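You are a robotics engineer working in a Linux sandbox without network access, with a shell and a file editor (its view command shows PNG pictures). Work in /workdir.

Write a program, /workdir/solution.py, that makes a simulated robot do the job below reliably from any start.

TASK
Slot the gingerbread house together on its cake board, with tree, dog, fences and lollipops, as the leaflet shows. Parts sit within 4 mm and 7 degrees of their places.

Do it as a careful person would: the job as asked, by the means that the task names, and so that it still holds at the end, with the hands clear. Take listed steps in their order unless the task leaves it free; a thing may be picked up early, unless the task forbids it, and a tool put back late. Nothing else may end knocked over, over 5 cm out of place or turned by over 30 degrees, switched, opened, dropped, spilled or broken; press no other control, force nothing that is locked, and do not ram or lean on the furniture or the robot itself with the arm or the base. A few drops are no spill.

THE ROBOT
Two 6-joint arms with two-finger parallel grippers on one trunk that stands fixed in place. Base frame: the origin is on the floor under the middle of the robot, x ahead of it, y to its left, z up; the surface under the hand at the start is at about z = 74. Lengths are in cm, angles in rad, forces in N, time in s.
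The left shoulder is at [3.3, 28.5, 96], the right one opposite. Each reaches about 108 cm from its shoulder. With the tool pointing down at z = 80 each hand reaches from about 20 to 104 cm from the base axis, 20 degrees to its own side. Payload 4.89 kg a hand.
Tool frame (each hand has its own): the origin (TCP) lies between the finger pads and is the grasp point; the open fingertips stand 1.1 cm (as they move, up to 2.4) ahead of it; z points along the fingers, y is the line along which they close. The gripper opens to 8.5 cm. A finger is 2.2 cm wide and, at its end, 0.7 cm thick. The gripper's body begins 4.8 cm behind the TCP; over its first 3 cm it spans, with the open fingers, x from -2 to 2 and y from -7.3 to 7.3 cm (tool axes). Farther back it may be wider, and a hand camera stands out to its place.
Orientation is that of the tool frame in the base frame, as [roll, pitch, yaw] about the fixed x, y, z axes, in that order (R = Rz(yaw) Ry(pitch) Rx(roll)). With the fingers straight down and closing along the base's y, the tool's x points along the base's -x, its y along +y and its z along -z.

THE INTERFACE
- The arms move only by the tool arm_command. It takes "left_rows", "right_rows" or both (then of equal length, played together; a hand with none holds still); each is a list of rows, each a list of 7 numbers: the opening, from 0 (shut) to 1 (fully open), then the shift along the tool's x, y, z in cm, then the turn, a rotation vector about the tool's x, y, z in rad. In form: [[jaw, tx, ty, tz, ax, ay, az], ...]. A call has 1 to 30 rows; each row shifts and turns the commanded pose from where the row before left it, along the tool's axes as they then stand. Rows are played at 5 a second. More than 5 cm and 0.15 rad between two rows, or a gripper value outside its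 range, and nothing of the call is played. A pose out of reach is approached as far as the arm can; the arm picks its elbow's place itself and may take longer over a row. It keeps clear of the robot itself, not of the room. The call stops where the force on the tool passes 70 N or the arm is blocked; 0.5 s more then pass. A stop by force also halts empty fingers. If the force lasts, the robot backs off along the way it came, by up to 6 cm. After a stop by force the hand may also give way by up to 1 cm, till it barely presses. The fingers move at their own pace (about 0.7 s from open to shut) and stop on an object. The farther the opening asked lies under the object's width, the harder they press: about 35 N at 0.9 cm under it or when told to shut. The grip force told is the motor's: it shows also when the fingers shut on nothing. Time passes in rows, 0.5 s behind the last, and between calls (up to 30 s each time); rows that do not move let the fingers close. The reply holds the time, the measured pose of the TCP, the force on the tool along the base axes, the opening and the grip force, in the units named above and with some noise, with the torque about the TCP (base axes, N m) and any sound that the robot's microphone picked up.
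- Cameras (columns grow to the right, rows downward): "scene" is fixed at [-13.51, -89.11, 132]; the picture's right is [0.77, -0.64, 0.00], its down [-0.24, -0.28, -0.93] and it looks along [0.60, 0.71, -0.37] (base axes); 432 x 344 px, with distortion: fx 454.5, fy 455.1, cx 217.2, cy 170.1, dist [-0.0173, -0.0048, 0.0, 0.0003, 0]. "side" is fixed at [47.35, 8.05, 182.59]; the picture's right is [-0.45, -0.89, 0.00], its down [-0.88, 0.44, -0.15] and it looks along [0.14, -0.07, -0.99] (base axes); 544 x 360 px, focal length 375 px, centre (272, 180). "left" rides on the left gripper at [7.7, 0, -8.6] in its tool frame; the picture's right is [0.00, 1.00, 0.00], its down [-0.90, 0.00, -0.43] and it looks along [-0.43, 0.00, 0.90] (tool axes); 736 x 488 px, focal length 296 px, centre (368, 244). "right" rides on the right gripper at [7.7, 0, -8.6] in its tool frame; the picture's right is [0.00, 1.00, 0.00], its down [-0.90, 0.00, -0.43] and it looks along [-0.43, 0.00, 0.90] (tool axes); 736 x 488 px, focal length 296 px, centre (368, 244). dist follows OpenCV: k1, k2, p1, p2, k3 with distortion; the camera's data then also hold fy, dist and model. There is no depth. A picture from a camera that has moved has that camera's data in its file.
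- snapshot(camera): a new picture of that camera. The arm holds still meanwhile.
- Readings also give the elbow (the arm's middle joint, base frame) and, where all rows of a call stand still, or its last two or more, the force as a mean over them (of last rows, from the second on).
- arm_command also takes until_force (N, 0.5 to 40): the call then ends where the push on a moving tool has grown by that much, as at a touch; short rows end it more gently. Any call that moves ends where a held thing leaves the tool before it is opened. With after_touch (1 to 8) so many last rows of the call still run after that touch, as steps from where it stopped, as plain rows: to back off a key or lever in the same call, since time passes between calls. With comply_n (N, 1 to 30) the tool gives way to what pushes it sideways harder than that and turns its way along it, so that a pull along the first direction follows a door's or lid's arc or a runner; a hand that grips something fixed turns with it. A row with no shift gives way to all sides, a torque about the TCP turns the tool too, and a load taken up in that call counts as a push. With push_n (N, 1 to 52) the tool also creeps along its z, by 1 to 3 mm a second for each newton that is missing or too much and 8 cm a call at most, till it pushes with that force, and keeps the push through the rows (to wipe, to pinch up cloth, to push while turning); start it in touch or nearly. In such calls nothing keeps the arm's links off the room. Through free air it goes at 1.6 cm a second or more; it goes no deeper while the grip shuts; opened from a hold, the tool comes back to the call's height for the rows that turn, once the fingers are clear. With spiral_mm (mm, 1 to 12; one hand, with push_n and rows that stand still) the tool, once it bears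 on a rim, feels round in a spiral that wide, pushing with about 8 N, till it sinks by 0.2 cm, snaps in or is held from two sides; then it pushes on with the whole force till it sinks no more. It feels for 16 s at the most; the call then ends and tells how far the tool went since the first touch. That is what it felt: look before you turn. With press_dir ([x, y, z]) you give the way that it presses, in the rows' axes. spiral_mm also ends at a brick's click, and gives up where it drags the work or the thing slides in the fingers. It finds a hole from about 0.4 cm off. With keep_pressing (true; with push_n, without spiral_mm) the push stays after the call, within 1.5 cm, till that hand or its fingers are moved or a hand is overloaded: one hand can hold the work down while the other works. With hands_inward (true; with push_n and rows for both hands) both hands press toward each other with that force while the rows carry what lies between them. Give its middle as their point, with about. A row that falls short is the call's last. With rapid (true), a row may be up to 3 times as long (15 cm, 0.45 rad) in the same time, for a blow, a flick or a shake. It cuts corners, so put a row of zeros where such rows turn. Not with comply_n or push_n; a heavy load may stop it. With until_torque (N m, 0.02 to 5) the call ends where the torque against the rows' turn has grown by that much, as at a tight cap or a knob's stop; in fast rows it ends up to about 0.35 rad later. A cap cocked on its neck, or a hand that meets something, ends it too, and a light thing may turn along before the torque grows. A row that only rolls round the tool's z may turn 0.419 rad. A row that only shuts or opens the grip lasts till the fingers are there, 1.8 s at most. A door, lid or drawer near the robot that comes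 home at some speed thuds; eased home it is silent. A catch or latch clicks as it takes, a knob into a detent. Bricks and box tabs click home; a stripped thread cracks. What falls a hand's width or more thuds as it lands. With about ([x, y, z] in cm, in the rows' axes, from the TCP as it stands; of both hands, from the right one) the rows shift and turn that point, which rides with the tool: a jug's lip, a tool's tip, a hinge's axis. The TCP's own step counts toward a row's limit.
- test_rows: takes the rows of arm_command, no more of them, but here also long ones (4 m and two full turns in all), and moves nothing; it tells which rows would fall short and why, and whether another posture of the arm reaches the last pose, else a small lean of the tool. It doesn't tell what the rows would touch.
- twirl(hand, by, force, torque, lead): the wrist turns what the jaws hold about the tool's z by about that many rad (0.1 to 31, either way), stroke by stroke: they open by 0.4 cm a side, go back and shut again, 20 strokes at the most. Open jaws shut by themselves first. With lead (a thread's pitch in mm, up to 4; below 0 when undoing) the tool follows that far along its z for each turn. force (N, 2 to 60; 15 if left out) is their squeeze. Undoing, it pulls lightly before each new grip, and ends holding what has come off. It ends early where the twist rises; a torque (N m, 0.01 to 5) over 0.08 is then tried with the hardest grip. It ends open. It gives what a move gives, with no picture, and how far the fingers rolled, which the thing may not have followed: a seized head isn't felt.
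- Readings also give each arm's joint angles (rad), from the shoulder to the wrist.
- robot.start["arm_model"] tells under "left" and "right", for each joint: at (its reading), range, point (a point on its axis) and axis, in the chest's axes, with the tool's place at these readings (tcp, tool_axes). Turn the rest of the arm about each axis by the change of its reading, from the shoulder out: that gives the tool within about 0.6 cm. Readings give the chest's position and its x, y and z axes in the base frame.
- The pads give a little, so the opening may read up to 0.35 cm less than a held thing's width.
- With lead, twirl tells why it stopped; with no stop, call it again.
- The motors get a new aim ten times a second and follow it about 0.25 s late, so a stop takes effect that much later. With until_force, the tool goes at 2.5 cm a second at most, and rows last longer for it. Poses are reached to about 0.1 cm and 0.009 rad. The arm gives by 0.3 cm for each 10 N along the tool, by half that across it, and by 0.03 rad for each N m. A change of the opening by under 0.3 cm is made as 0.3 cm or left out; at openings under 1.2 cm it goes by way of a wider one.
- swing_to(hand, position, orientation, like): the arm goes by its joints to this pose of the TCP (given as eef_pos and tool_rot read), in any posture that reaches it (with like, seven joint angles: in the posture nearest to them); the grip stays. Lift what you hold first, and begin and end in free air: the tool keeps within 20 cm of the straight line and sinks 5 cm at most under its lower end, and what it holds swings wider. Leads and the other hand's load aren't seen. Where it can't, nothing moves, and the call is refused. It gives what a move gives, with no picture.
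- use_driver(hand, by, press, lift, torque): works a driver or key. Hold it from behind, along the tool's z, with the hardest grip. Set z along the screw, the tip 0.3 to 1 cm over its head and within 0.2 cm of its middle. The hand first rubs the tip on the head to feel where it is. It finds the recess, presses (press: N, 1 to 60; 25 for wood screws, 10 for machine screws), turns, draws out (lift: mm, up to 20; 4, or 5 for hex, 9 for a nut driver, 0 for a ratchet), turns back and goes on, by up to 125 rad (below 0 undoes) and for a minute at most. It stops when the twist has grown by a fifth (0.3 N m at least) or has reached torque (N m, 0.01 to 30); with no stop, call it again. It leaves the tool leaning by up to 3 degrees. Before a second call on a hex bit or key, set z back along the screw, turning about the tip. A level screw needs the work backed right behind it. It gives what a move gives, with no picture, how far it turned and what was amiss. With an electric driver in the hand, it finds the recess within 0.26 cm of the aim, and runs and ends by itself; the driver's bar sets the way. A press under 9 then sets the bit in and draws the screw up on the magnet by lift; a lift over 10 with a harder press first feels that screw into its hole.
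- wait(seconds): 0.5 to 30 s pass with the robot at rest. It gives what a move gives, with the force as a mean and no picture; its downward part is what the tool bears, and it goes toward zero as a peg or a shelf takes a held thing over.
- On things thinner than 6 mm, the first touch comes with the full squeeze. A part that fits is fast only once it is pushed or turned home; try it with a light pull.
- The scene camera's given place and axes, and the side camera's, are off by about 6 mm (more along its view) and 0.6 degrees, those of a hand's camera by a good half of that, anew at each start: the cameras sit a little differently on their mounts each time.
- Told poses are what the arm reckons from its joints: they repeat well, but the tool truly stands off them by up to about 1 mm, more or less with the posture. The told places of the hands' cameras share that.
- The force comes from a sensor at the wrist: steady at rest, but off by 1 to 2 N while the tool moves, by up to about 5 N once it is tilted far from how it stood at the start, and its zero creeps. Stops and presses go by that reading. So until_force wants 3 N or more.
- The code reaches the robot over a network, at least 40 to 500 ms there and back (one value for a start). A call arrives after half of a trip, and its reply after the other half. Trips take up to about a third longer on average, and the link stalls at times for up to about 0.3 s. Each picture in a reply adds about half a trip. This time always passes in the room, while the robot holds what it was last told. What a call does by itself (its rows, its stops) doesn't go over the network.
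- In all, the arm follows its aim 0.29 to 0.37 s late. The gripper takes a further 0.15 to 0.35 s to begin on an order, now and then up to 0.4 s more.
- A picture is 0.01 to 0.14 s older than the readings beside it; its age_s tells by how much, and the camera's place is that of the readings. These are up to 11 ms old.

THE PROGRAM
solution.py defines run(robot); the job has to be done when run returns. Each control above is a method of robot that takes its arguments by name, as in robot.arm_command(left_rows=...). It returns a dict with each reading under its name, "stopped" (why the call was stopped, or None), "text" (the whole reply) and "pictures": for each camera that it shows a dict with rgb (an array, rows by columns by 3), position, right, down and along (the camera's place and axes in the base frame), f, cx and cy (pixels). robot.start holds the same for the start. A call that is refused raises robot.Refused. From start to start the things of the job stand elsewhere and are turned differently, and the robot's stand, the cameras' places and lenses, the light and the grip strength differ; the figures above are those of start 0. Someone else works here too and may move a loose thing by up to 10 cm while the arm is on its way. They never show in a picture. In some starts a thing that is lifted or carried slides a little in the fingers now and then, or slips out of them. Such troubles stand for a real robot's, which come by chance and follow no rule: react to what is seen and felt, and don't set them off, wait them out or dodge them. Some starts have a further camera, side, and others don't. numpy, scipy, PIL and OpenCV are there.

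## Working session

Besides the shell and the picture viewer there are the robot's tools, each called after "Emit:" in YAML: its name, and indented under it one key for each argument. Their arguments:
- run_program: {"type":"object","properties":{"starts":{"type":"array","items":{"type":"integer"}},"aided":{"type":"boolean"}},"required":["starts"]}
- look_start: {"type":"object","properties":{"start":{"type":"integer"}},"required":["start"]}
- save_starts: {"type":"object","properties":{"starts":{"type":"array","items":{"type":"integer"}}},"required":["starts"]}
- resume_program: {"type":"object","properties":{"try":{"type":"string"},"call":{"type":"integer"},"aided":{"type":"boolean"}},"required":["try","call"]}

Start 0 reads:
time: 0.0
left_eef_pos: [60.35, 17.41, 107.88]
left_tool_rot: [3.141, 0.0, -3.142]
left_contact_force: [0.0, 0.0, 0.0]
left_wrist_torque: [0.0, 0.0, 0.0]
left_grip_width: 8.51
left_grasp_force: 0.0
left_joint angles: [0.199, 0.22, 0.0, 1.487, 1.709, 1.571, 0.197]
left_elbow: [14.99, 39.5, 137.5]
right_eef_pos: [53.3, -29.61, 103.99]
right_tool_rot: [3.142, 0.0, -3.141]
right_contact_force: [0.0, 0.0, 0.0]
right_wrist_torque: [0.0, 0.0, 0.0]
right_grip_width: 8.51
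right_grasp_force: 0.1
right_joint angles: [-0.021, -0.019, 0.0, 1.855, 1.836, 1.571, -0.021]
right_elbow: [5.21, -41.3, 138.5]
chest position: [0.0, 0.01, 96.0]
chest axes: [[1.0, 0.0, 0.0], [0.0, 1.0, 0.0], [0.0, 0.0, 1.0]]
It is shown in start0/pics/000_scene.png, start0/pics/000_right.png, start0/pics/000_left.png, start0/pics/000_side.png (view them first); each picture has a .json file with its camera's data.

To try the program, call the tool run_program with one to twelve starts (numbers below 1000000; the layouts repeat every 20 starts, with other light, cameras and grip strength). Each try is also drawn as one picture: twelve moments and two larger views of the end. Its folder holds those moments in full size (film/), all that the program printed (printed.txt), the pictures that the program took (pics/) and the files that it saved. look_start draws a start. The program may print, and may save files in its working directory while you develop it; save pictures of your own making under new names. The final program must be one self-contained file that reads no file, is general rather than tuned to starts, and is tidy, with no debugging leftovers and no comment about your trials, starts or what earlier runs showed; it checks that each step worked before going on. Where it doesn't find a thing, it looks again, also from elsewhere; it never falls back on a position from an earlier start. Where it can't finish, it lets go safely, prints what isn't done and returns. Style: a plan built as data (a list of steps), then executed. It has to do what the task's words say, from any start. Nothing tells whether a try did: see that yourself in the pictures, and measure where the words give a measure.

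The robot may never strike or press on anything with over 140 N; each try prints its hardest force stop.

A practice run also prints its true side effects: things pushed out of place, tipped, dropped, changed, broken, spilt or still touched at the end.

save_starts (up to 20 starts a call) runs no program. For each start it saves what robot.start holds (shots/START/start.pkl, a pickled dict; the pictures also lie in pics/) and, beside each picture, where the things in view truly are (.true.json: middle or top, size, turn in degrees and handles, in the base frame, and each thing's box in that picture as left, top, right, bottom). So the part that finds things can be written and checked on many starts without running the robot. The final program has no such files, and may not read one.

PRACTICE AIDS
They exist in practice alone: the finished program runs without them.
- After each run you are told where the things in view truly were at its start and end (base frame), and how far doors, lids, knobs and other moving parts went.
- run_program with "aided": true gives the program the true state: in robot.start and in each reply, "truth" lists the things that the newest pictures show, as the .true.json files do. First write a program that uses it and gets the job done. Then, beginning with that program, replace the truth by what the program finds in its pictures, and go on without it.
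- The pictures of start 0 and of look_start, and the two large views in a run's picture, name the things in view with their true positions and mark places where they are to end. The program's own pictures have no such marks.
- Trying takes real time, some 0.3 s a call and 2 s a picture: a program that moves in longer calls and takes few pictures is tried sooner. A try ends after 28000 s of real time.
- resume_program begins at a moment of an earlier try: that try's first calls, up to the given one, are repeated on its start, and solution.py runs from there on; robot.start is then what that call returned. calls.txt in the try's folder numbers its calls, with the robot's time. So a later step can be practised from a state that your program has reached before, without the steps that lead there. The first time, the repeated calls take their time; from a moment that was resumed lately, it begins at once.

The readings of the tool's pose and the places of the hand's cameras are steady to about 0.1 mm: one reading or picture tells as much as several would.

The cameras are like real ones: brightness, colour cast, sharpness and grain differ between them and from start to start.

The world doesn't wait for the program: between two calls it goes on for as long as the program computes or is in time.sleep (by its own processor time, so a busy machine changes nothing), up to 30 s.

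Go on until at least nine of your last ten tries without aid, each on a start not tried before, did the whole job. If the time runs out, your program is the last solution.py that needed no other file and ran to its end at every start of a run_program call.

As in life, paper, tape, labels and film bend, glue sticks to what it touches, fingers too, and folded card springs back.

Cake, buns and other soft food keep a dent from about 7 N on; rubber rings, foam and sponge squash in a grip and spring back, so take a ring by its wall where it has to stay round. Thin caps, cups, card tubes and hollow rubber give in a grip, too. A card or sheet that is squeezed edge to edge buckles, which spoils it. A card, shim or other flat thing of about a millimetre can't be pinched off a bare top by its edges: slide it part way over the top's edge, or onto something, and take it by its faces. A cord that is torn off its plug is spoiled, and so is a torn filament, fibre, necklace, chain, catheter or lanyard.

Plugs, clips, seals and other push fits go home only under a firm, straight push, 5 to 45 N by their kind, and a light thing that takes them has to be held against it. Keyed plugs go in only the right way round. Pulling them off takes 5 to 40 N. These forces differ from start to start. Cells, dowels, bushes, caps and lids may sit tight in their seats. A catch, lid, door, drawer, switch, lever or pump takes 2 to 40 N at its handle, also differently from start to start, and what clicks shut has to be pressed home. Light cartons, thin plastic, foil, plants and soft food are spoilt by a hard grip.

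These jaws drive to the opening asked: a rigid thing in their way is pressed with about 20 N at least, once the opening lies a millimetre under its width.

```bash
cd /workdir; ls -laR . | head -50; for f in start0/pics/*.json; do echo $f; cat $f; echo; done; nproc; free -g; python3 -c "import cv2, scipy, numpy; print(cv2.__version__, scipy.__version__, numpy.__version__)"; python3 --version
```

```text
.:
total 16
drwxr-xr-x  4 agent agent 4096 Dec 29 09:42 .
drwxr-xr-x 22 root  root  4096 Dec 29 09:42 ..
drwxr-xr-x  2 agent agent 4096 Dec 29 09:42 pics
drwxr-xr-x  3 agent agent 4096 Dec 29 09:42 start0

./pics:
total 8
drwxr-xr-x 2 agent agent 4096 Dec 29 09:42 .
drwxr-xr-x 4 agent agent 4096 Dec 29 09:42 ..

./start0:
total 12
drwxr-xr-x 3 agent agent 4096 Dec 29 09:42 .
drwxr-xr-x 4 agent agent 4096 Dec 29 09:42 ..
drwxr-xr-x 2 agent agent 4096 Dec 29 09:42 pics

./start0/pics:
total 1472
drwxr-xr-x 2 agent agent   4096 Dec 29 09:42 .
drwxr-xr-x 3 agent agent   4096 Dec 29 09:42 ..
-rw-r--r-- 1 agent agent    189 Jan  1  1970 000_left.json
-rw-r--r-- 1 agent agent 529981 Jan  1  1970 000_left.png
-rw-r--r-- 1 agent agent    196 Jan  1  1970 000_right.json
-rw-r--r-- 1 agent agent 397730 Jan  1  1970 000_right.png
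-rw-r--r-- 1 agent agent    271 Jan  1  1970 000_scene.json
-rw-r--r-- 1 agent agent 237240 Jan  1  1970 000_scene.png
-rw-r--r-- 1 agent agent    194 Jan  1  1970 000_side.json
-rw-r--r-- 1 agent agent 311081 Jan  1  1970 000_side.png
start0/pics/000_left.json
{"position": [52.66, 17.43, 116.43], "right": [0.0011, 1.0, 0.0], "down": [0.9027, -0.001, 0.4303], "along": [0.4303, -0.0005, -0.9027], "f": 295.7, "cx": 368.0, "cy": 244.0, "age_s": 0.14}
start0/pics/000_right.json
{"position": [45.66, -29.58, 112.66], "right": [0.0014, 1.0, -0.0002], "down": [0.9026, -0.0013, 0.4305], "along": [0.4305, -0.0007, -0.9026], "f": 295.7, "cx": 368.0, "cy": 244.0, "age_s": 0.119}
start0/pics/000_scene.json
{"position": [-13.51, -89.11, 132.0], "right": [0.7655, -0.6434, 0.0], "down": [-0.2373, -0.2824, -0.9295], "along": [0.598, 0.7116, -0.3688], "f": 454.5, "cx": 217.2, "cy": 170.1, "fy": 455.1, "dist": [-0.0173, -0.0048, 0.0, 0.0003, 0], "model": "radial", "age_s": 0.14}
start0/pics/000_side.json
{"position": [47.35, 8.05, 182.59], "right": [-0.449, -0.8935, 0.0], "down": [-0.8828, 0.4436, -0.1545], "along": [0.1381, -0.0694, -0.988], "f": 375.3, "cx": 272.0, "cy": 180.0, "age_s": 0.106}
2
               total        used        free      shared  buff/cache   available
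Mem:               3           0           3           0           0           3
Swap:              0           0           0
4.12.0 1.16.1 2.3.5
Python 3.13.15
```

View /workdir/start0/pics/000_scene.png

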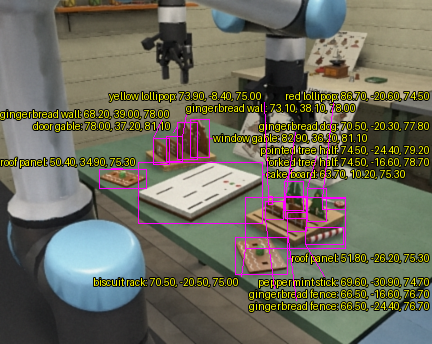

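View /workdir/start0/pics/000_right.png

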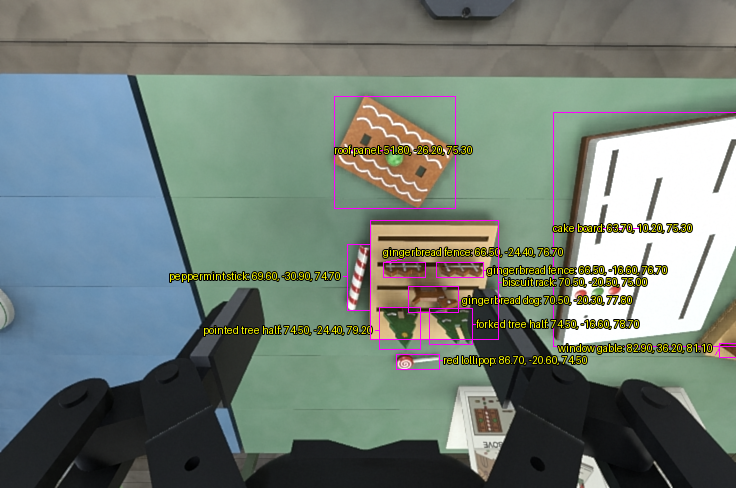

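View /workdir/start0/pics/000_left.png

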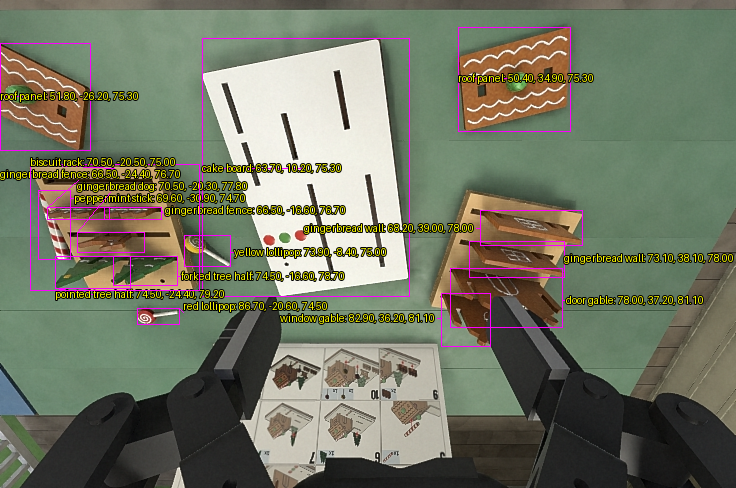

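View /workdir/start0/pics/000_side.png

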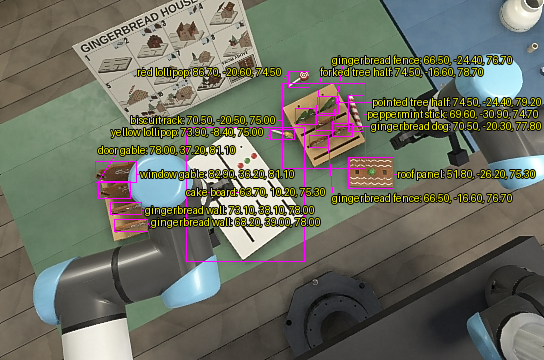

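Emit:
save_starts:
  starts: [0,1,2,3,4,5,6,7,8,9,10,11,12,13,14,15,16,17,18,19]

```text
shots/0: start.pkl, pics/000_scene.true.json, pics/000_right.true.json, pics/000_left.true.json, pics/000_side.true.json
shots/1: start.pkl, pics/000_scene.true.json, pics/000_right.true.json, pics/000_left.true.json, pics/000_side.true.json
shots/2: start.pkl, pics/000_scene.true.json, pics/000_right.true.json, pics/000_left.true.json, pics/000_side.true.json
shots/3: start.pkl, pics/000_scene.true.json, pics/000_right.true.json, pics/000_left.true.json, pics/000_side.true.json
shots/4: start.pkl, pics/000_scene.true.json, pics/000_right.true.json, pics/000_left.true.json, pics/000_side.true.json
shots/5: start.pkl, pics/000_scene.true.json, pics/000_right.true.json, pics/000_left.true.json, pics/000_side.true.json
shots/6: start.pkl, pics/000_scene.true.json, pics/000_right.true.json, pics/000_left.true.json, pics/000_side.true.json
shots/7: start.pkl, pics/000_scene.true.json, pics/000_right.true.json, pics/000_left.true.json, pics/000_side.true.json
shots/8: start.pkl, pics/000_scene.true.json, pics/000_right.true.json, pics/000_left.true.json, pics/000_side.true.json
shots/9: start.pkl, pics/000_scene.true.json, pics/000_right.true.json, pics/000_left.true.json, pics/000_side.true.json
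shots/10: start.pkl, pics/000_scene.true.json, pics/000_right.true.json, pics/000_left.true.json, pics/000_side.true.json
shots/11: start.pkl, pics/000_scene.true.json, pics/000_right.true.json, pics/000_left.true.json, pics/000_side.true.json
shots/12: start.pkl, pics/000_scene.true.json, pics/000_right.true.json, pics/000_left.true.json, pics/000_side.true.json
shots/13: start.pkl, pics/000_scene.true.json, pics/000_right.true.json, pics/000_left.true.json, pics/000_side.true.json
shots/14: start.pkl, pics/000_scene.true.json, pics/000_right.true.json, pics/000_left.true.json, pics/000_side.true.json
shots/15: start.pkl, pics/000_scene.true.json, pics/000_right.true.json, pics/000_left.true.json, pics/000_side.true.json
shots/16: start.pkl, pics/000_scene.true.json, pics/000_right.true.json, pics/000_left.true.json, pics/000_side.true.json
shots/17: start.pkl, pics/000_scene.true.json, pics/000_right.true.json, pics/000_left.true.json, pics/000_side.true.json
shots/18: start.pkl, pics/000_scene.true.json, pics/000_right.true.json, pics/000_left.true.json, pics/000_side.true.json
shots/19: start.pkl, pics/000_scene.true.json, pics/000_right.true.json, pics/000_left.true.json, pics/000_side.true.json
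```

```bash
cd /workdir; ls -R shots/0; for c in scene left; do cat shots/0/pics/000_$c.true.json; echo; done; python3 -c "
import pickle
d=pickle.load(open('shots/0/start.pkl','rb'))
for k,v in d.items():
    if k=='pictures':
        for c,p in v.items(): print(c,{a:(b if a!='rgb' else b.shape) for a,b in p.items()})
    else: print(k,repr(v))
"
```

```text
shots/0:
pics
start.pkl

shots/0/pics:
000_left.json
000_left.png
000_left.true.json
000_right.json
000_right.png
000_right.true.json
000_scene.json
000_scene.png
000_scene.true.json
000_side.json
000_side.png
000_side.true.json
{"time_s": 0.0, "things": [{"name": "cake board", "centre": [63.7, 10.2, 75.3], "size": [32.6, 21.6, 2.6], "yaw": 9.0, "tilt": 0, "foot_top_z": [74.0, 76.6], "box": [138, 162, 262, 223]}, {"name": "window gable", "centre": [82.9, 36.2, 81.1], "size": [14.4, 0.7, 13.2], "yaw": -101.0, "tilt": 0, "foot_top_z": [74.5, 87.7], "box": [190, 119, 209, 157]}, {"name": "door gable", "centre": [78.0, 37.2, 81.1], "size": [14.4, 0.7, 13.2], "yaw": -101.0, "tilt": 0, "foot_top_z": [74.5, 87.7], "box": [177, 122, 197, 159]}, {"name": "gingerbread wall", "centre": [68.2, 39.0, 78.0], "size": [11.4, 0.7, 7.0], "yaw": -101.0, "tilt": 0, "foot_top_z": [74.5, 81.5], "box": [153, 138, 169, 164]}, {"name": "gingerbread wall", "centre": [73.1, 38.1, 78.0], "size": [11.4, 0.7, 7.0], "yaw": -101.0, "tilt": 0, "foot_top_z": [74.5, 81.5], "box": [166, 136, 182, 161]}, {"name": "roof panel", "centre": [50.4, 34.9, 75.3], "size": [8.6, 12.8, 2.6], "yaw": -167.0, "tilt": 0, "foot_top_z": [74.0, 76.6], "box": [99, 169, 146, 188]}, {"name": "roof panel", "centre": [51.8, -26.2, 75.3], "size": [8.6, 12.8, 2.6], "yaw": 152.0, "tilt": 0, "foot_top_z": [74.0, 76.6], "box": [235, 237, 287, 274]}, {"name": "peppermint stick",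 "centre": [69.6, -30.9, 74.7], "size": [1.4, 11.0, 1.4], "yaw": -101.0, "tilt": 9, "foot_top_z": [73.9, 75.5], "box": [305, 227, 343, 244]}, {"name": "forked tree half", "centre": [74.5, -16.6, 78.7], "size": [6.4, 0.7, 8.4], "yaw": -90.0, "tilt": 0, "foot_top_z": [74.5, 82.9], "box": [284, 181, 303, 210]}, {"name": "pointed tree half", "centre": [74.5, -24.4, 79.2], "size": [6.4, 0.7, 9.4], "yaw": -90.0, "tilt": 0, "foot_top_z": [74.5, 83.9], "box": [307, 188, 326, 221]}, {"name": "gingerbread dog", "centre": [70.5, -20.3, 77.8], "size": [6.4, 0.7, 6.7], "yaw": -90.0, "tilt": 0, "foot_top_z": [74.5, 81.2], "box": [285, 196, 306, 218]}, {"name": "gingerbread fence", "centre": [66.5, -16.6, 76.7], "size": [5.6, 0.7, 4.5], "yaw": -90.0, "tilt": 0, "foot_top_z": [74.5, 79.0], "box": [265, 201, 283, 219]}, {"name": "gingerbread fence", "centre": [66.5, -24.4, 76.7], "size": [5.6, 0.7, 4.5], "yaw": -90.0, "tilt": 0, "foot_top_z": [74.5, 79.0], "box": [287, 212, 306, 231]}, {"name": "red lollipop", "centre": [86.7, -20.6, 74.5], "size": [3.0, 1.0, 7.4], "yaw": 9.0, "tilt": 90, "foot_top_z": [74.0, 75.0], "box": [322, 198, 345, 209]}, {"name": "yellow lollipop", "centre": [73.9, -8.4, 75.0], "size": [3.0, 1.0, 7.4], "yaw": 42.0, "tilt": 78, "foot_top_z": [72.8, 77.3], "box": [268, 196, 272, 204]}, {"name": "biscuit rack", "centre": [70.5, -20.5, 75.0], "size": [17.0, 20.0, 2.0], "yaw": -90.0, "tilt": 0, "foot_top_z": [74.0, 76.0], "box": [245, 197, 345, 248]}]}
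{"time_s": 0.0, "things": [{"name": "cake board", "centre": [63.7, 10.2, 75.3], "size": [32.6, 21.6, 2.6], "yaw": 9.0, "tilt": 0, "foot_top_z": [74.0, 76.6], "box": [202, 38, 409, 296]}, {"name": "window gable", "centre": [82.9, 36.2, 81.1], "size": [14.4, 0.7, 13.2], "yaw": -101.0, "tilt": 0, "foot_top_z": [74.5, 87.7], "box": [441, 293, 490, 346]}, {"name": "door gable", "centre": [78.0, 37.2, 81.1], "size": [14.4, 0.7, 13.2], "yaw": -101.0, "tilt": 0, "foot_top_z": [74.5, 87.7], "box": [450, 268, 562, 327]}, {"name": "gingerbread wall", "centre": [68.2, 39.0, 78.0], "size": [11.4, 0.7, 7.0], "yaw": -101.0, "tilt": 0, "foot_top_z": [74.5, 81.5], "box": [480, 210, 582, 245]}, {"name": "gingerbread wall", "centre": [73.1, 38.1, 78.0], "size": [11.4, 0.7, 7.0], "yaw": -101.0, "tilt": 0, "foot_top_z": [74.5, 81.5], "box": [469, 241, 564, 277]}, {"name": "roof panel", "centre": [50.4, 34.9, 75.3], "size": [8.6, 12.8, 2.6], "yaw": -167.0, "tilt": 0, "foot_top_z": [74.0, 76.6], "box": [458, 27, 570, 131]}, {"name": "roof panel", "centre": [51.8, -26.2, 75.3], "size": [8.6, 12.8, 2.6], "yaw": 152.0, "tilt": 0, "foot_top_z": [74.0, 76.6], "box": [0, 43, 90, 150]}, {"name": "peppermint stick", "centre": [69.6, -30.9, 74.7], "size": [1.4, 11.0, 1.4], "yaw": -101.0, "tilt": 9, "foot_top_z": [73.9, 75.5], "box": [38, 190, 70, 259]}, {"name": "forked tree half", "centre": [74.5, -16.6, 78.7], "size": [6.4, 0.7, 8.4], "yaw": -90.0, "tilt": 0, "foot_top_z": [74.5, 82.9], "box": [113, 256, 177, 285]}, {"name": "pointed tree half", "centre": [74.5, -24.4, 79.2], "size": [6.4, 0.7, 9.4], "yaw": -90.0, "tilt": 0, "foot_top_z": [74.5, 83.9], "box": [55, 256, 130, 288]}, {"name": "gingerbread dog", "centre": [70.5, -20.3, 77.8], "size": [6.4, 0.7, 6.7], "yaw": -90.0, "tilt": 0, "foot_top_z":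 [74.5, 81.2], "box": [77, 232, 144, 252]}, {"name": "gingerbread fence", "centre": [66.5, -16.6, 76.7], "size": [5.6, 0.7, 4.5], "yaw": -90.0, "tilt": 0, "foot_top_z": [74.5, 79.0], "box": [104, 207, 161, 219]}, {"name": "gingerbread fence", "centre": [66.5, -24.4, 76.7], "size": [5.6, 0.7, 4.5], "yaw": -90.0, "tilt": 0, "foot_top_z": [74.5, 79.0], "box": [47, 207, 109, 219]}, {"name": "red lollipop", "centre": [86.7, -20.6, 74.5], "size": [3.0, 1.0, 7.4], "yaw": 9.0, "tilt": 90, "foot_top_z": [74.0, 75.0], "box": [137, 308, 179, 324]}, {"name": "yellow lollipop", "centre": [73.9, -8.4, 75.0], "size": [3.0, 1.0, 7.4], "yaw": 42.0, "tilt": 78, "foot_top_z": [72.8, 77.3], "box": [184, 235, 230, 266]}, {"name": "biscuit rack", "centre": [70.5, -20.5, 75.0], "size": [17.0, 20.0, 2.0], "yaw": -90.0, "tilt": 0, "foot_top_z": [74.0, 76.0], "box": [30, 164, 199, 290]}]}
stopped None
text 'time: 0.0\nleft_eef_pos: [60.35, 17.41, 107.88]\nleft_tool_rot: [3.141, 0.0, -3.142]\nleft_contact_force: [0.0, 0.0, 0.0]\nleft_wrist_torque: [0.0, 0.0, 0.0]\nleft_grip_width: 8.51\nleft_grasp_force: 0.0\nleft_joint angles: [0.199, 0.22, 0.0, 1.487, 1.709, 1.571, 0.197]\nleft_elbow: [14.99, 39.5, 137.5]\nright_eef_pos: [53.3, -29.61, 103.99]\nright_tool_rot: [3.142, 0.0, -3.141]\nright_contact_force: [0.0, 0.0, 0.0]\nright_wrist_torque: [0.0, 0.0, 0.0]\nright_grip_width: 8.51\nright_grasp_force: 0.1\nright_joint angles: [-0.021, -0.019, 0.0, 1.855, 1.836, 1.571, -0.021]\nright_elbow: [5.21, -41.3, 138.5]\nchest position: [0.0, 0.01, 96.0]\nchest axes: [[1.0, 0.0, 0.0], [0.0, 1.0, 0.0], [0.0, 0.0, 1.0]]'
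time 0.0
left_eef_pos [60.35, 17.41, 107.88]
left_tool_rot [3.141, 0.0, -3.142]
left_contact_force [0.0, 0.0, 0.0]
left_wrist_torque [0.0, 0.0, 0.0]
left_grip_width 8.51
left_grasp_force 0.0
left_joint angles [0.199, 0.22, 0.0, 1.487, 1.709, 1.571, 0.197]
left_elbow [14.99, 39.5, 137.5]
right_eef_pos [53.3, -29.61, 103.99]
right_tool_rot [3.142, 0.0, -3.141]
right_contact_force [0.0, 0.0, 0.0]
right_wrist_torque [0.0, 0.0, 0.0]
right_grip_width 8.51
right_grasp_force 0.1
right_joint angles [-0.021, -0.019, 0.0, 1.855, 1.836, 1.571, -0.021]
right_elbow [5.21, -41.3, 138.5]
chest position [0.0, 0.01, 96.0]
chest axes [[1.0, 0.0, 0.0], [0.0, 1.0, 0.0], [0.0, 0.0, 1.0]]
scene {'position': array([-13.51, -89.11, 132.  ]), 'right': array([ 0.7655, -0.6434,  0.    ]), 'down': array([-0.2373, -0.2824, -0.9295]), 'along': array([ 0.598 ,  0.7116, -0.3688]), 'f': 454.5, 'cx': 217.2, 'cy': 170.1, 'fy': 455.1, 'dist': array([-0.0173, -0.0048,  0.    ,  0.0003,  0.    ]), 'model': 'radial', 'age_s': 0.14, 'rgb': (344, 432, 3)}
right {'position': array([ 45.66, -29.58, 112.66]), 'right': array([ 1.4e-03,  1.0e+00, -2.0e-04]), 'down': array([ 0.9026, -0.0013,  0.4305]), 'along': array([ 4.305e-01, -7.000e-04, -9.026e-01]), 'f': 295.7, 'cx': 368.0, 'cy': 244.0, 'age_s': 0.119, 'rgb': (488, 736, 3)}
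left {'position': array([ 52.66,  17.43, 116.43]), 'right': array([0.0011, 1.    , 0.    ]), 'down': array([ 0.9027, -0.001 ,  0.4303]), 'along': array([ 4.303e-01, -5.000e-04, -9.027e-01]), 'f': 295.7, 'cx': 368.0, 'cy': 244.0, 'age_s': 0.14, 'rgb': (488, 736, 3)}
side {'position': array([ 47.35,   8.05, 182.59]), 'right': array([-0.449 , -0.8935,  0.    ]), 'down': array([-0.8828,  0.4436, -0.1545]), 'along': array([ 0.1381, -0.0694, -0.988 ]), 'f': 375.3, 'cx': 272.0, 'cy': 180.0, 'age_s': 0.106, 'rgb': (360, 544, 3)}
arm_model {'left': {'at': [0.19809, 0.22044, 0.0, 1.48789, 1.70815, 1.57062, 0.19809], 'range': [[-2.96706, 2.96706], [-1.65806, 1.95477], [0.0, 0.0], [0.03491, 2.86234], [-1.15192, 4.76475], [-2.96706, 2.96706], [-3.05433, 3.05433]], 'point': [[6.0, 42.0, 0.0], [3.28, 28.47, 0.0], [3.28, 28.47, 0.0], [14.97, 39.48, 41.47], [53.04, 31.84, 36.1], [50.54, 19.39, 36.1], [60.35, 17.42, 26.1]], 'axis': [[0.0, 0.0, -1.0], [0.1969, 0.9804, 0.0], [0.0, 0.0, 0.0], [0.1969, 0.9804, 0.0], [-0.1969, -0.9804, 0.0], [0.9804, -0.1969, -0.0002], [0.0002, 0.0, 1.0]], 'slides': [False, False, False, False, False, False, False], 'tcp': [60.34, 17.42, 11.89], 'tool_axes': [[-1.0, 0.0001, 0.0002], [0.0001, 1.0, 0.0], [-0.0002, 0.0, -1.0]]}, 'right': {'at': [-0.02112, -0.01833, 0.0, 1.85511, 1.83644, 1.5708, -0.02094], 'range': [[-2.96706, 2.96706], [-1.65806, 1.95477], [0.0, 0.0], [0.03491, 2.86234], [-1.15192, 4.76475], [-2.96706, 2.96706], [-3.05433, 3.05433]], 'point': [[6.0, -42.0, 0.0], [6.29, -28.2, 0.0], [6.29, -28.2, 0.0], [5.23, -41.28, 42.49], [43.05, -42.08, 32.19], [43.31, -29.38, 32.19], [53.31, -29.59, 22.19]], 'axis': [[0.0, 0.0, 1.0], [0.0211, 0.9998, 0.0], [0.0, 0.0, 0.0], [0.0211, 0.9998, 0.0], [-0.0211, -0.9998, 0.0], [-0.9998, 0.0211, 0.0002], [-0.0002, -0.0001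, -1.0]], 'slides': [False, False, False, False, False, False, False], 'tcp': [53.31, -29.6, 7.99], 'tool_axes': [[-1.0, 0.0001, 0.0002], [0.0001, 1.0, -0.0001], [-0.0002, -0.0001, -1.0]]}}
```

```bash
cd /workdir; cat > summ.py <<'E'
import json,glob,pickle
for s in range(20):
    T={}
    for f in sorted(glob.glob(f'shots/{s}/pics/*.true.json')):
        for t in json.load(open(f))['things']:
            T[(t['name'],tuple(t['centre']))]=t
    d=pickle.load(open(f'shots/{s}/start.pkl','rb'))
    print('START',s,list(d['pictures']),d['left_eef_pos'],d['right_eef_pos'],d['chest position'],[ (p['rgb'].shape[:2],p['f'],'dist' in p) for c,p in d['pictures'].items() if c in('left','right')])
    if s<6:
      for k in sorted(T):
        t=T[k]; print('   ',t['name'],t['centre'],t['size'],t['yaw'],t['tilt'])
E
python3 summ.py
```

```text
START 0 ['scene', 'right', 'left', 'side'] [60.35, 17.41, 107.88] [53.3, -29.61, 103.99] [0.0, 0.01, 96.0] [((488, 736), 295.7, False), ((488, 736), 295.7, False)]
    biscuit rack [70.5, -20.5, 75.0] [17.0, 20.0, 2.0] -90.0 0
    cake board [63.7, 10.2, 75.3] [32.6, 21.6, 2.6] 9.0 0
    door gable [78.0, 37.2, 81.1] [14.4, 0.7, 13.2] -101.0 0
    forked tree half [74.5, -16.6, 78.7] [6.4, 0.7, 8.4] -90.0 0
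    gingerbread dog [70.5, -20.3, 77.8] [6.4, 0.7, 6.7] -90.0 0
    gingerbread fence [66.5, -24.4, 76.7] [5.6, 0.7, 4.5] -90.0 0
    gingerbread fence [66.5, -16.6, 76.7] [5.6, 0.7, 4.5] -90.0 0
    gingerbread wall [68.2, 39.0, 78.0] [11.4, 0.7, 7.0] -101.0 0
    gingerbread wall [73.1, 38.1, 78.0] [11.4, 0.7, 7.0] -101.0 0
    peppermint stick [69.6, -30.9, 74.7] [1.4, 11.0, 1.4] -101.0 9
    pointed tree half [74.5, -24.4, 79.2] [6.4, 0.7, 9.4] -90.0 0
    red lollipop [86.7, -20.6, 74.5] [3.0, 1.0, 7.4] 9.0 90
    roof panel [50.4, 34.9, 75.3] [8.6, 12.8, 2.6] -167.0 0
    roof panel [51.8, -26.2, 75.3] [8.6, 12.8, 2.6] 152.0 0
    window gable [82.9, 36.2, 81.1] [14.4, 0.7, 13.2] -101.0 0
    yellow lollipop [73.9, -8.4, 75.0] [3.0, 1.0, 7.4] 42.0 78
START 1 ['scene', 'right', 'left', 'side'] [52.62, 19.39, 100.26] [50.99, -37.12, 107.4] [0.01, 0.0, 96.0] [((488, 736), 295.7, False), ((488, 736), 295.7, False)]
    biscuit rack [68.1, 31.4, 75.0] [17.0, 20.0, 2.0] -99.0 0
    cake board [63.6, 2.1, 75.3] [32.6, 21.6, 2.6] -84.0 0
    door gable [70.6, 31.0, 81.1] [14.4, 0.7, 13.2] -99.0 0
    forked tree half [75.0, -23.8, 78.7] [6.4, 0.7, 8.4] -82.0 0
    gingerbread dog [71.5, -28.0, 77.8] [6.4, 0.7, 6.7] -82.0 0
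    gingerbread fence [67.1, -24.8, 76.7] [5.6, 0.7, 4.5] -82.0 0
    gingerbread fence [68.1, -32.6, 76.7] [5.6, 0.7, 4.5] -82.0 0
    gingerbread wall [60.7, 32.5, 78.0] [11.4, 0.7, 7.0] -99.0 0
    gingerbread wall [65.6, 31.8, 78.0] [11.4, 0.7, 7.0] -99.0 0
    peppermint stick [63.6, -29.2, 76.6] [1.4, 11.0, 1.4] 8.0 0
    pointed tree half [76.0, -31.5, 79.2] [6.4, 0.7, 9.4] -82.0 0
    red lollipop [53.3, -36.9, 74.5] [3.0, 1.0, 7.4] 25.0 90
    roof panel [43.2, -25.8, 75.3] [8.6, 12.8, 2.6] -179.0 0
    roof panel [47.3, 36.5, 75.3] [8.6, 12.8, 2.6] 54.0 0
    window gable [75.5, 30.3, 81.1] [14.4, 0.7, 13.2] -99.0 0
    yellow lollipop [79.8, -8.7, 74.5] [3.0, 1.0, 7.4] -172.0 90
START 2 ['scene', 'right', 'left', 'side'] [62.12, 29.01, 98.38] [70.75, -35.61, 101.66] [0.0, 0.0, 96.0] [((488, 736), 295.7, False), ((488, 736), 295.7, False)]
    biscuit rack [75.2, 39.5, 75.0] [17.0, 20.0, 2.0] -82.0 0
    cake board [68.8, 13.6, 75.3] [32.6, 21.6, 2.6] 177.0 0
    door gable [77.7, 39.8, 81.1] [14.4, 0.7, 13.2] -82.0 0
    forked tree half [74.5, -16.6, 78.7] [6.4, 0.7, 8.4] -90.0 0
    gingerbread dog [70.5, -20.3, 77.8] [6.4, 0.7, 6.7] -90.0 0
    gingerbread fence [66.5, -24.4, 76.7] [5.6, 0.7, 4.5] -90.0 0
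    gingerbread fence [66.5, -16.6, 76.7] [5.6, 0.7, 4.5] -90.0 0
    gingerbread wall [67.8, 38.4, 78.0] [11.4, 0.7, 7.0] -82.0 0
    gingerbread wall [72.7, 39.1, 78.0] [11.4, 0.7, 7.0] -82.0 0
    peppermint stick [69.3, -6.3, 74.7] [1.4, 11.0, 1.4] 21.0 0
    pointed tree half [74.5, -24.4, 79.2] [6.4, 0.7, 9.4] -90.0 0
    red lollipop [63.4, -37.0, 74.5] [3.0, 1.0, 7.4] 28.0 90
    roof panel [50.4, -25.4, 75.3] [8.6, 12.8, 2.6] 36.0 0
    roof panel [53.2, 43.5, 75.3] [8.6, 12.8, 2.6] -36.0 0
    window gable [82.6, 40.6, 81.1] [14.4, 0.7, 13.2] -82.0 0
    yellow lollipop [79.2, -33.8, 74.5] [3.0, 1.0, 7.4] 73.0 90
START 3 ['scene', 'right', 'left', 'side'] [54.5, 13.27, 107.08] [57.05, -37.7, 103.71] [0.0, -0.01, 95.98] [((488, 736), 295.7, False), ((488, 736), 295.7, False)]
    biscuit rack [71.7, -25.0, 75.0] [17.0, 20.0, 2.0] -92.0 0
    cake board [61.8, 4.3, 75.3] [32.6, 21.6, 2.6] -93.0 0
    door gable [73.2, 34.9, 81.1] [14.4, 0.7, 13.2] -94.0 0
    forked tree half [75.9, -21.3, 78.7] [6.4, 0.7, 8.4] -92.0 0
    gingerbread dog [71.8, -24.8, 77.8] [6.4, 0.7, 6.7] -92.0 0
    gingerbread fence [67.6, -28.8, 76.7] [5.6, 0.7, 4.5] -92.0 0
    gingerbread fence [67.9, -21.0, 76.7] [5.6, 0.7, 4.5] -92.0 0
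    gingerbread wall [63.2, 35.6, 78.0] [11.4, 0.7, 7.0] -94.0 0
    gingerbread wall [68.2, 35.2, 78.0] [11.4, 0.7, 7.0] -94.0 0
    peppermint stick [69.5, -37.6, 74.7] [1.4, 11.0, 1.4] 103.0 0
    pointed tree half [75.6, -29.1, 79.2] [6.4, 0.7, 9.4] -92.0 0
    red lollipop [82.9, 3.1, 74.5] [3.0, 1.0, 7.4] -58.0 90
    roof panel [50.8, 34.5, 75.3] [8.6, 12.8, 2.6] 34.0 0
    roof panel [51.6, -34.1, 75.3] [8.6, 12.8, 2.6] -20.0 0
    window gable [78.2, 34.6, 81.1] [14.4, 0.7, 13.2] -94.0 0
    yellow lollipop [85.8, -9.3, 74.5] [3.0, 1.0, 7.4] 1.0 90
START 4 ['scene', 'right', 'left', 'side'] [65.92, 18.91, 104.28] [51.24, -33.29, 105.77] [0.0, -0.01, 96.0] [((488, 736), 295.7, False), ((488, 736), 295.7, False)]
    biscuit rack [76.0, 32.9, 75.0] [17.0, 20.0, 2.0] -114.0 0
    cake board [63.4, 1.9, 75.3] [32.6, 21.6, 2.6] 170.0 0
    door gable [78.2, 31.9, 81.1] [14.4, 0.7, 13.2] -114.0 0
    forked tree half [82.0, -23.1, 78.7] [6.4, 0.7, 8.4] -82.0 0
    gingerbread dog [78.5, -27.3, 77.8] [6.4, 0.7, 6.7] -82.0 0
    gingerbread fence [74.0, -24.2, 76.7] [5.6, 0.7, 4.5] -82.0 0
    gingerbread fence [75.1, -31.9, 76.7] [5.6, 0.7, 4.5] -82.0 0
    gingerbread wall [69.1, 35.9, 78.0] [11.4, 0.7, 7.0] -114.0 0
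    gingerbread wall [73.7, 33.9, 78.0] [11.4, 0.7, 7.0] -114.0 0
    peppermint stick [57.5, -36.2, 74.7] [1.4, 11.0, 1.4] 175.0 0
    pointed tree half [83.0, -30.8, 79.2] [6.4, 0.7, 9.4] -82.0 0
    red lollipop [64.6, -19.3, 74.5] [3.0, 1.0, 7.4] 138.0 90
    roof panel [53.2, 27.7, 75.3] [8.6, 12.8, 2.6] -24.0 0
    roof panel [54.0, -20.9, 75.3] [8.6, 12.8, 2.6] 174.0 0
    window gable [82.8, 29.8, 81.1] [14.4, 0.7, 13.2] -114.0 0
    yellow lollipop [86.2, -8.2, 74.5] [3.0, 1.0, 7.4] 40.0 90
START 5 ['scene', 'right', 'left', 'side'] [61.38, 10.66, 101.97] [60.6, -42.64, 103.48] [0.02, 0.01, 96.01] [((488, 736), 295.7, False), ((488, 736), 295.7, False)]
    biscuit rack [70.2, 27.4, 75.0] [17.0, 20.0, 2.0] -91.0 0
    cake board [63.6, 2.4, 75.3] [32.6, 21.6, 2.6] 176.0 0
    door gable [72.7, 27.4, 81.1] [14.4, 0.7, 13.2] -91.0 0
    forked tree half [69.5, -21.6, 78.7] [6.4, 0.7, 8.4] -90.0 0
    gingerbread dog [65.5, -25.3, 77.8] [6.4, 0.7, 6.7] -90.0 0
    gingerbread fence [61.5, -29.4, 76.7] [5.6, 0.7, 4.5] -90.0 0
    gingerbread fence [61.5, -21.6, 76.7] [5.6, 0.7, 4.5] -90.0 0
    gingerbread wall [62.7, 27.5, 78.0] [11.4, 0.7, 7.0] -91.0 0
    gingerbread wall [67.7, 27.4, 78.0] [11.4, 0.7, 7.0] -91.0 0
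    peppermint stick [79.6, -21.8, 74.7] [1.4, 11.0, 1.4] -5.0 0
    pointed tree half [69.5, -29.4, 79.2] [6.4, 0.7, 9.4] -90.0 0
    red lollipop [44.6, -16.0, 74.5] [3.0, 1.0, 7.4] 9.0 90
    roof panel [44.6, -32.8, 75.3] [8.6, 12.8, 2.6] -156.0 0
    roof panel [47.8, 26.7, 75.3] [8.6, 12.8, 2.6] -58.0 0
    window gable [77.7, 27.3, 81.1] [14.4, 0.7, 13.2] -91.0 0
    yellow lollipop [54.2, -29.5, 74.5] [3.0, 1.0, 7.4] -14.0 90
START 6 ['scene', 'right', 'left', 'side'] [59.2, 17.0, 100.98] [58.62, -29.56, 107.46] [0.01, 0.01, 96.0] [((488, 736), 295.7, False), ((488, 736), 295.7, False)]
START 7 ['scene', 'right', 'left', 'side'] [53.68, 16.31, 100.34] [66.44, -30.52, 98.52] [-0.0, -0.01, 96.0] [((488, 736), 295.7, False), ((488, 736), 295.7, False)]
START 8 ['scene', 'right', 'left', 'side'] [54.63, 12.65, 99.53] [60.64, -37.31, 103.74] [-0.0, 0.0, 96.01] [((488, 736), 295.7, False), ((488, 736), 295.7, False)]
START 9 ['scene', 'right', 'left', 'side'] [53.69, 15.88, 105.76] [55.9, -38.03, 105.74] [0.01, -0.01, 96.01] [((488, 736), 295.7, False), ((488, 736), 295.7, False)]
START 10 ['scene', 'right', 'left', 'side'] [63.57, 15.04, 99.77] [57.39, -29.98, 101.05] [0.01, -0.01, 96.0] [((488, 736), 295.7, False), ((488, 736), 295.7, False)]
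START 11 ['scene', 'right', 'left', 'side'] [55.13, 9.9, 105.37] [49.15, -26.88, 108.2] [-0.01, -0.0, 96.01] [((488, 736), 295.7, False), ((488, 736), 295.7, False)]
START 12 ['scene', 'right', 'left', 'side'] [64.52, 4.92, 101.52] [60.31, -44.81, 104.5] [0.0, -0.0, 95.99] [((488, 736), 295.7, False), ((488, 736), 295.7, False)]
START 13 ['scene', 'right', 'left', 'side'] [66.16, 37.78, 102.82] [54.36, -13.31, 109.29] [0.01, 0.01, 96.01] [((488, 736), 295.7, False), ((488, 736), 295.7, False)]
START 14 ['scene', 'right', 'left', 'side'] [61.84, 18.67, 105.07] [65.64, -39.61, 106.74] [-0.0, 0.02, 96.0] [((488, 736), 295.7, False), ((488, 736), 295.7, False)]
START 15 ['scene', 'right', 'left', 'side'] [64.97, 14.68, 104.7] [57.31, -38.31, 104.06] [-0.01, 0.01, 96.01] [((488, 736), 295.7, False), ((488, 736), 295.7, False)]
START 16 ['scene', 'right', 'left', 'side'] [54.76, 11.92, 107.11] [56.68, -29.49, 102.71] [0.01, 0.0, 96.0] [((488, 736), 295.7, False), ((488, 736), 295.7, False)]
START 17 ['scene', 'right', 'left', 'side'] [70.75, 21.66, 98.59] [60.47, -29.04, 98.35] [-0.01, 0.01, 95.99] [((488, 736), 295.7, False), ((488, 736), 295.7, False)]
START 18 ['scene', 'right', 'left', 'side'] [57.04, 16.75, 105.05] [55.85, -29.2, 106.15] [0.02, -0.02, 95.99] [((488, 736), 295.7, False), ((488, 736), 295.7, False)]
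START 19 ['scene', 'right', 'left', 'side'] [57.33, 20.53, 108.18] [61.42, -26.04, 104.22] [0.02, 0.0, 96.02] [((488, 736), 295.7, False), ((488, 736), 295.7, False)]
```

Emit:
look_start:
  start: 1

```text
time: 0.0
left_eef_pos: [52.62, 19.39, 100.26]
left_tool_rot: [-3.141, 0.0, 3.142]
left_contact_force: [0.0, 0.0, 0.0]
left_wrist_torque: [0.0, 0.0, 0.0]
left_grip_width: 8.51
left_grasp_force: 0.0
left_joint angles: [0.19, 0.08, 0.0, 1.854, 1.934, 1.571, 0.19]
left_elbow: [9.18, 40.69, 138.4]
right_eef_pos: [50.99, -37.12, 107.4]
right_tool_rot: [3.142, 0.0, -3.141]
right_contact_force: [0.0, 0.0, 0.0]
right_wrist_torque: [0.0, 0.0, 0.0]
right_grip_width: 8.51
right_grasp_force: 0.1
right_joint angles: [-0.192, -0.129, 0.0, 1.868, 1.738, 1.571, -0.192]
right_elbow: [0.8, -40.28, 138.1]
chest position: [0.01, 0.0, 96.0]
chest axes: [[1.0, 0.0, 0.0], [0.0, 1.0, 0.0], [0.0, 0.0, 1.0]]
pictures: runs/002_start1/pics/000_scene.png, runs/002_start1/pics/000_right.png, runs/002_start1/pics/000_left.png, runs/002_start1/pics/000_side.png
```

```bash
cd /workdir; cat > summ2.py <<'E'
import json,glob,pickle
for s in range(6,20):
    T={}
    for f in sorted(glob.glob(f'shots/{s}/pics/*.true.json')):
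        for t in json.load(open(f))['things']:
            T[(t['name'],tuple(t['centre']))]=t
    print('START',s)
    out=[]
    for k in sorted(T):
        t=T[k]
        if t['name'] in('gingerbread wall','window gable','gingerbread fence','forked tree half','pointed tree half'): continue
        out.append(f"{t['name'].replace('gingerbread ','')[:9]} {t['centre']} {t['yaw']:.0f}/{t['tilt']}")
    print('  ','; '.join(out))
E
python3 summ2.py
python3 - <<'E'
from PIL import Image
ims=[Image.open(f'/workdir/shots/{s}/pics/000_side.png') for s in range(20)]
print([i.size for i in ims])
W=Image.new('RGB',(544*3,360*4))
for k in range(12): W.paste(ims[k].resize((544,360)),((k%3)*544,(k//3)*360))
W.save('/workdir/pics/sides.png')
E
```

```text
START 6
   biscuit r [74.0, -23.2, 75.0] -92/0; cake boar [71.3, 9.6, 75.3] 173/0; door gabl [83.4, 37.5, 81.1] -92/0; dog [74.0, -23.0, 77.8] -92/0; peppermin [91.0, -18.7, 74.7] 47/0; red lolli [69.7, -9.4, 74.5] 59/90; roof pane [53.9, -17.6, 75.3] 166/0; roof pane [63.8, 39.6, 75.3] 6/0; yellow lo [87.0, -8.2, 74.5] -92/90
START 7
   biscuit r [75.5, -20.5, 75.0] -90/0; cake boar [75.5, 6.7, 75.3] -89/0; door gabl [84.8, 40.0, 81.1] -74/0; dog [75.5, -20.3, 77.8] -90/0; peppermin [62.6, -30.1, 74.7] -3/0; red lolli [92.4, -29.6, 74.5] -132/90; roof pane [56.5, -17.5, 75.3] -105/0; roof pane [58.7, 39.7, 75.3] -126/0; yellow lo [94.0, -17.6, 74.5] 111/90
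START 8
   biscuit r [62.2, -33.6, 75.0] -89/0; cake boar [65.5, 0.8, 75.3] 18/0; door gabl [69.4, 30.2, 81.1] -115/0; dog [62.2, -33.4, 77.8] -89/0; peppermin [73.5, -34.7, 76.3] 90/17; red lolli [45.7, -34.3, 74.5] -67/90; roof pane [43.3, -22.8, 75.3] 1/0; roof pane [46.8, 30.0, 75.3] -14/0; yellow lo [78.0, -23.5, 74.5] -33/90
START 9
   biscuit r [67.9, -29.4, 75.0] -101/0; cake boar [59.3, -0.2, 75.3] -89/0; door gabl [70.3, 26.6, 81.1] -90/0; dog [67.9, -29.2, 77.8] -101/0; peppermin [39.7, -4.8, 74.7] 171/0; red lolli [49.4, -25.2, 74.5] -67/90; roof pane [46.2, 39.3, 75.3] -164/0; roof pane [46.8, -37.0, 75.3] -10/0; yellow lo [76.3, -14.7, 74.5] -99/90
START 10
   biscuit r [79.8, -24.8, 75.0] -83/0; cake boar [69.3, 3.2, 75.3] 91/0; door gabl [86.9, 34.8, 81.1] -106/0; dog [79.8, -24.6, 77.8] -83/0; peppermin [97.8, -32.3, 74.7] 111/0; red lolli [100.3, -17.0, 74.5] -164/90; roof pane [61.9, -25.1, 75.3] -10/0; roof pane [63.4, 37.5, 75.3] -162/0; yellow lo [87.1, -8.7, 74.5] -34/90
START 11
   biscuit r [69.3, -26.1, 75.0] -85/0; cake boar [66.8, -0.4, 75.3] -5/0; door gabl [81.5, 26.1, 81.1] -95/0; dog [69.2, -25.9, 77.8] -85/0; peppermin [88.4, -32.8, 74.7] 159/0; red lolli [86.9, -22.5, 74.5] 101/90; roof pane [51.4, -25.9, 75.3] -4/0; roof pane [57.3, 34.0, 75.3] -121/0; yellow lo [73.9, -46.1, 74.5] 149/90
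START 12
   biscuit r [80.5, -35.2, 75.0] -88/0; cake boar [79.1, -10.5, 75.3] 4/0; door gabl [88.4, 23.2, 81.1] -87/0; dog [80.5, -35.0, 77.8] -88/0; peppermin [77.2, -46.2, 74.7] -98/0; red lolli [91.7, -35.2, 74.5] 171/90; roof pane [61.5, -32.0, 75.3] -158/0; roof pane [65.2, 18.2, 75.3] 23/0; yellow lo [98.2, -35.9, 74.5] -36/90
START 13
   biscuit r [72.1, 43.8, 75.0] -107/0; cake boar [58.5, 13.6, 75.3] -5/0; door gabl [74.5, 43.1, 81.1] -107/0; dog [66.8, -12.4, 77.8] -89/0; peppermin [60.6, -23.2, 76.2] -52/71; red lolli [73.2, -29.2, 74.5] 64/90; roof pane [46.5, -19.0, 75.3] 178/0; roof pane [49.9, 40.7, 75.3] -77/0; yellow lo [54.7, -31.1, 74.5] 67/90
START 14
   biscuit r [73.2, -28.8, 75.0] -83/0; cake boar [69.5, 7.2, 75.3] -6/0; door gabl [78.2, 36.9, 81.1] -75/0; dog [73.2, -28.6, 77.8] -83/0; peppermin [88.5, -36.3, 74.7] 146/0; red lolli [90.1, -24.6, 74.5] -71/90; roof pane [54.0, -22.5, 75.3] 166/0; roof pane [55.3, 33.7, 75.3] 2/0; yellow lo [62.0, -36.7, 74.5] -11/90
START 15
   biscuit r [74.9, -28.2, 75.0] -89/0; cake boar [66.5, 3.8, 75.3] -88/0; door gabl [71.3, 34.9, 81.1] -105/0; dog [74.9, -28.0, 77.8] -89/0; peppermin [66.9, -28.4, 76.6] 1/0; red lolli [59.8, -16.9, 74.5] -38/90; roof pane [50.3, -24.7, 75.3] 173/0; roof pane [50.7, 31.0, 75.3] 177/0; yellow lo [58.9, -32.7, 74.5] -156/90
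START 16
   biscuit r [87.0, -28.1, 75.0] -64/0; cake boar [74.6, 2.0, 75.3] -89/0; door gabl [89.1, 33.6, 81.1] -96/0; dog [86.9, -27.9, 77.8] -64/0; peppermin [62.1, -18.1, 74.7] 80/0; red lolli [97.1, -2.4, 74.5] -1/90; roof pane [63.8, -31.6, 75.3] -66/0; roof pane [65.5, 31.2, 75.3] 6/0; yellow lo [95.8, -11.3, 74.5] -98/90
START 17
   biscuit r [75.5, -25.5, 75.0] -90/0; cake boar [70.3, 2.7, 75.3] -90/0; door gabl [83.7, 35.5, 81.1] -74/0; dog [75.5, -25.3, 77.8] -90/0; peppermin [72.0, -39.4, 74.7] 22/9; red lolli [89.1, -25.2, 74.5] 159/90; roof pane [55.1, -21.3, 75.3] 90/0; roof pane [58.6, 29.8, 75.3] -35/0; yellow lo [98.0, -36.0, 74.5] -80/90
START 18
   biscuit r [65.5, -20.5, 75.0] -90/0; cake boar [58.7, 12.3, 75.3] 6/0; door gabl [68.2, 37.3, 81.1] -100/0; dog [65.5, -20.3, 77.8] -90/0; peppermin [76.3, -7.6, 74.7] -55/0; red lolli [64.8, -35.2, 74.5] -64/90; roof pane [45.8, -21.0, 75.3] -112/0; roof pane [48.3, 35.0, 75.3] -1/0; yellow lo [48.1, -9.2, 74.5] 155/90
START 19
   biscuit r [75.5, -20.5, 75.0] -90/0; cake boar [70.2, 8.0, 75.3] -161/0; door gabl [80.3, 36.5, 81.1] -122/0; dog [75.5, -20.3, 77.8] -90/0; peppermin [88.8, -28.1, 74.7] 138/0; red lolli [89.6, -18.2, 74.5] 96/90; roof pane [57.1, 39.4, 75.3] -17/0; roof pane [58.3, -30.4, 75.3] -3/0; yellow lo [77.0, -35.0, 74.5] -18/90
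[(544, 360), (544, 360), (544, 360), (544, 360), (544, 360), (544, 360), (544, 360), (544, 360), (544, 360), (544, 360), (544, 360), (544, 360), (544, 360), (544, 360), (544, 360), (544, 360), (544, 360), (544, 360), (544, 360), (544, 360)]
```

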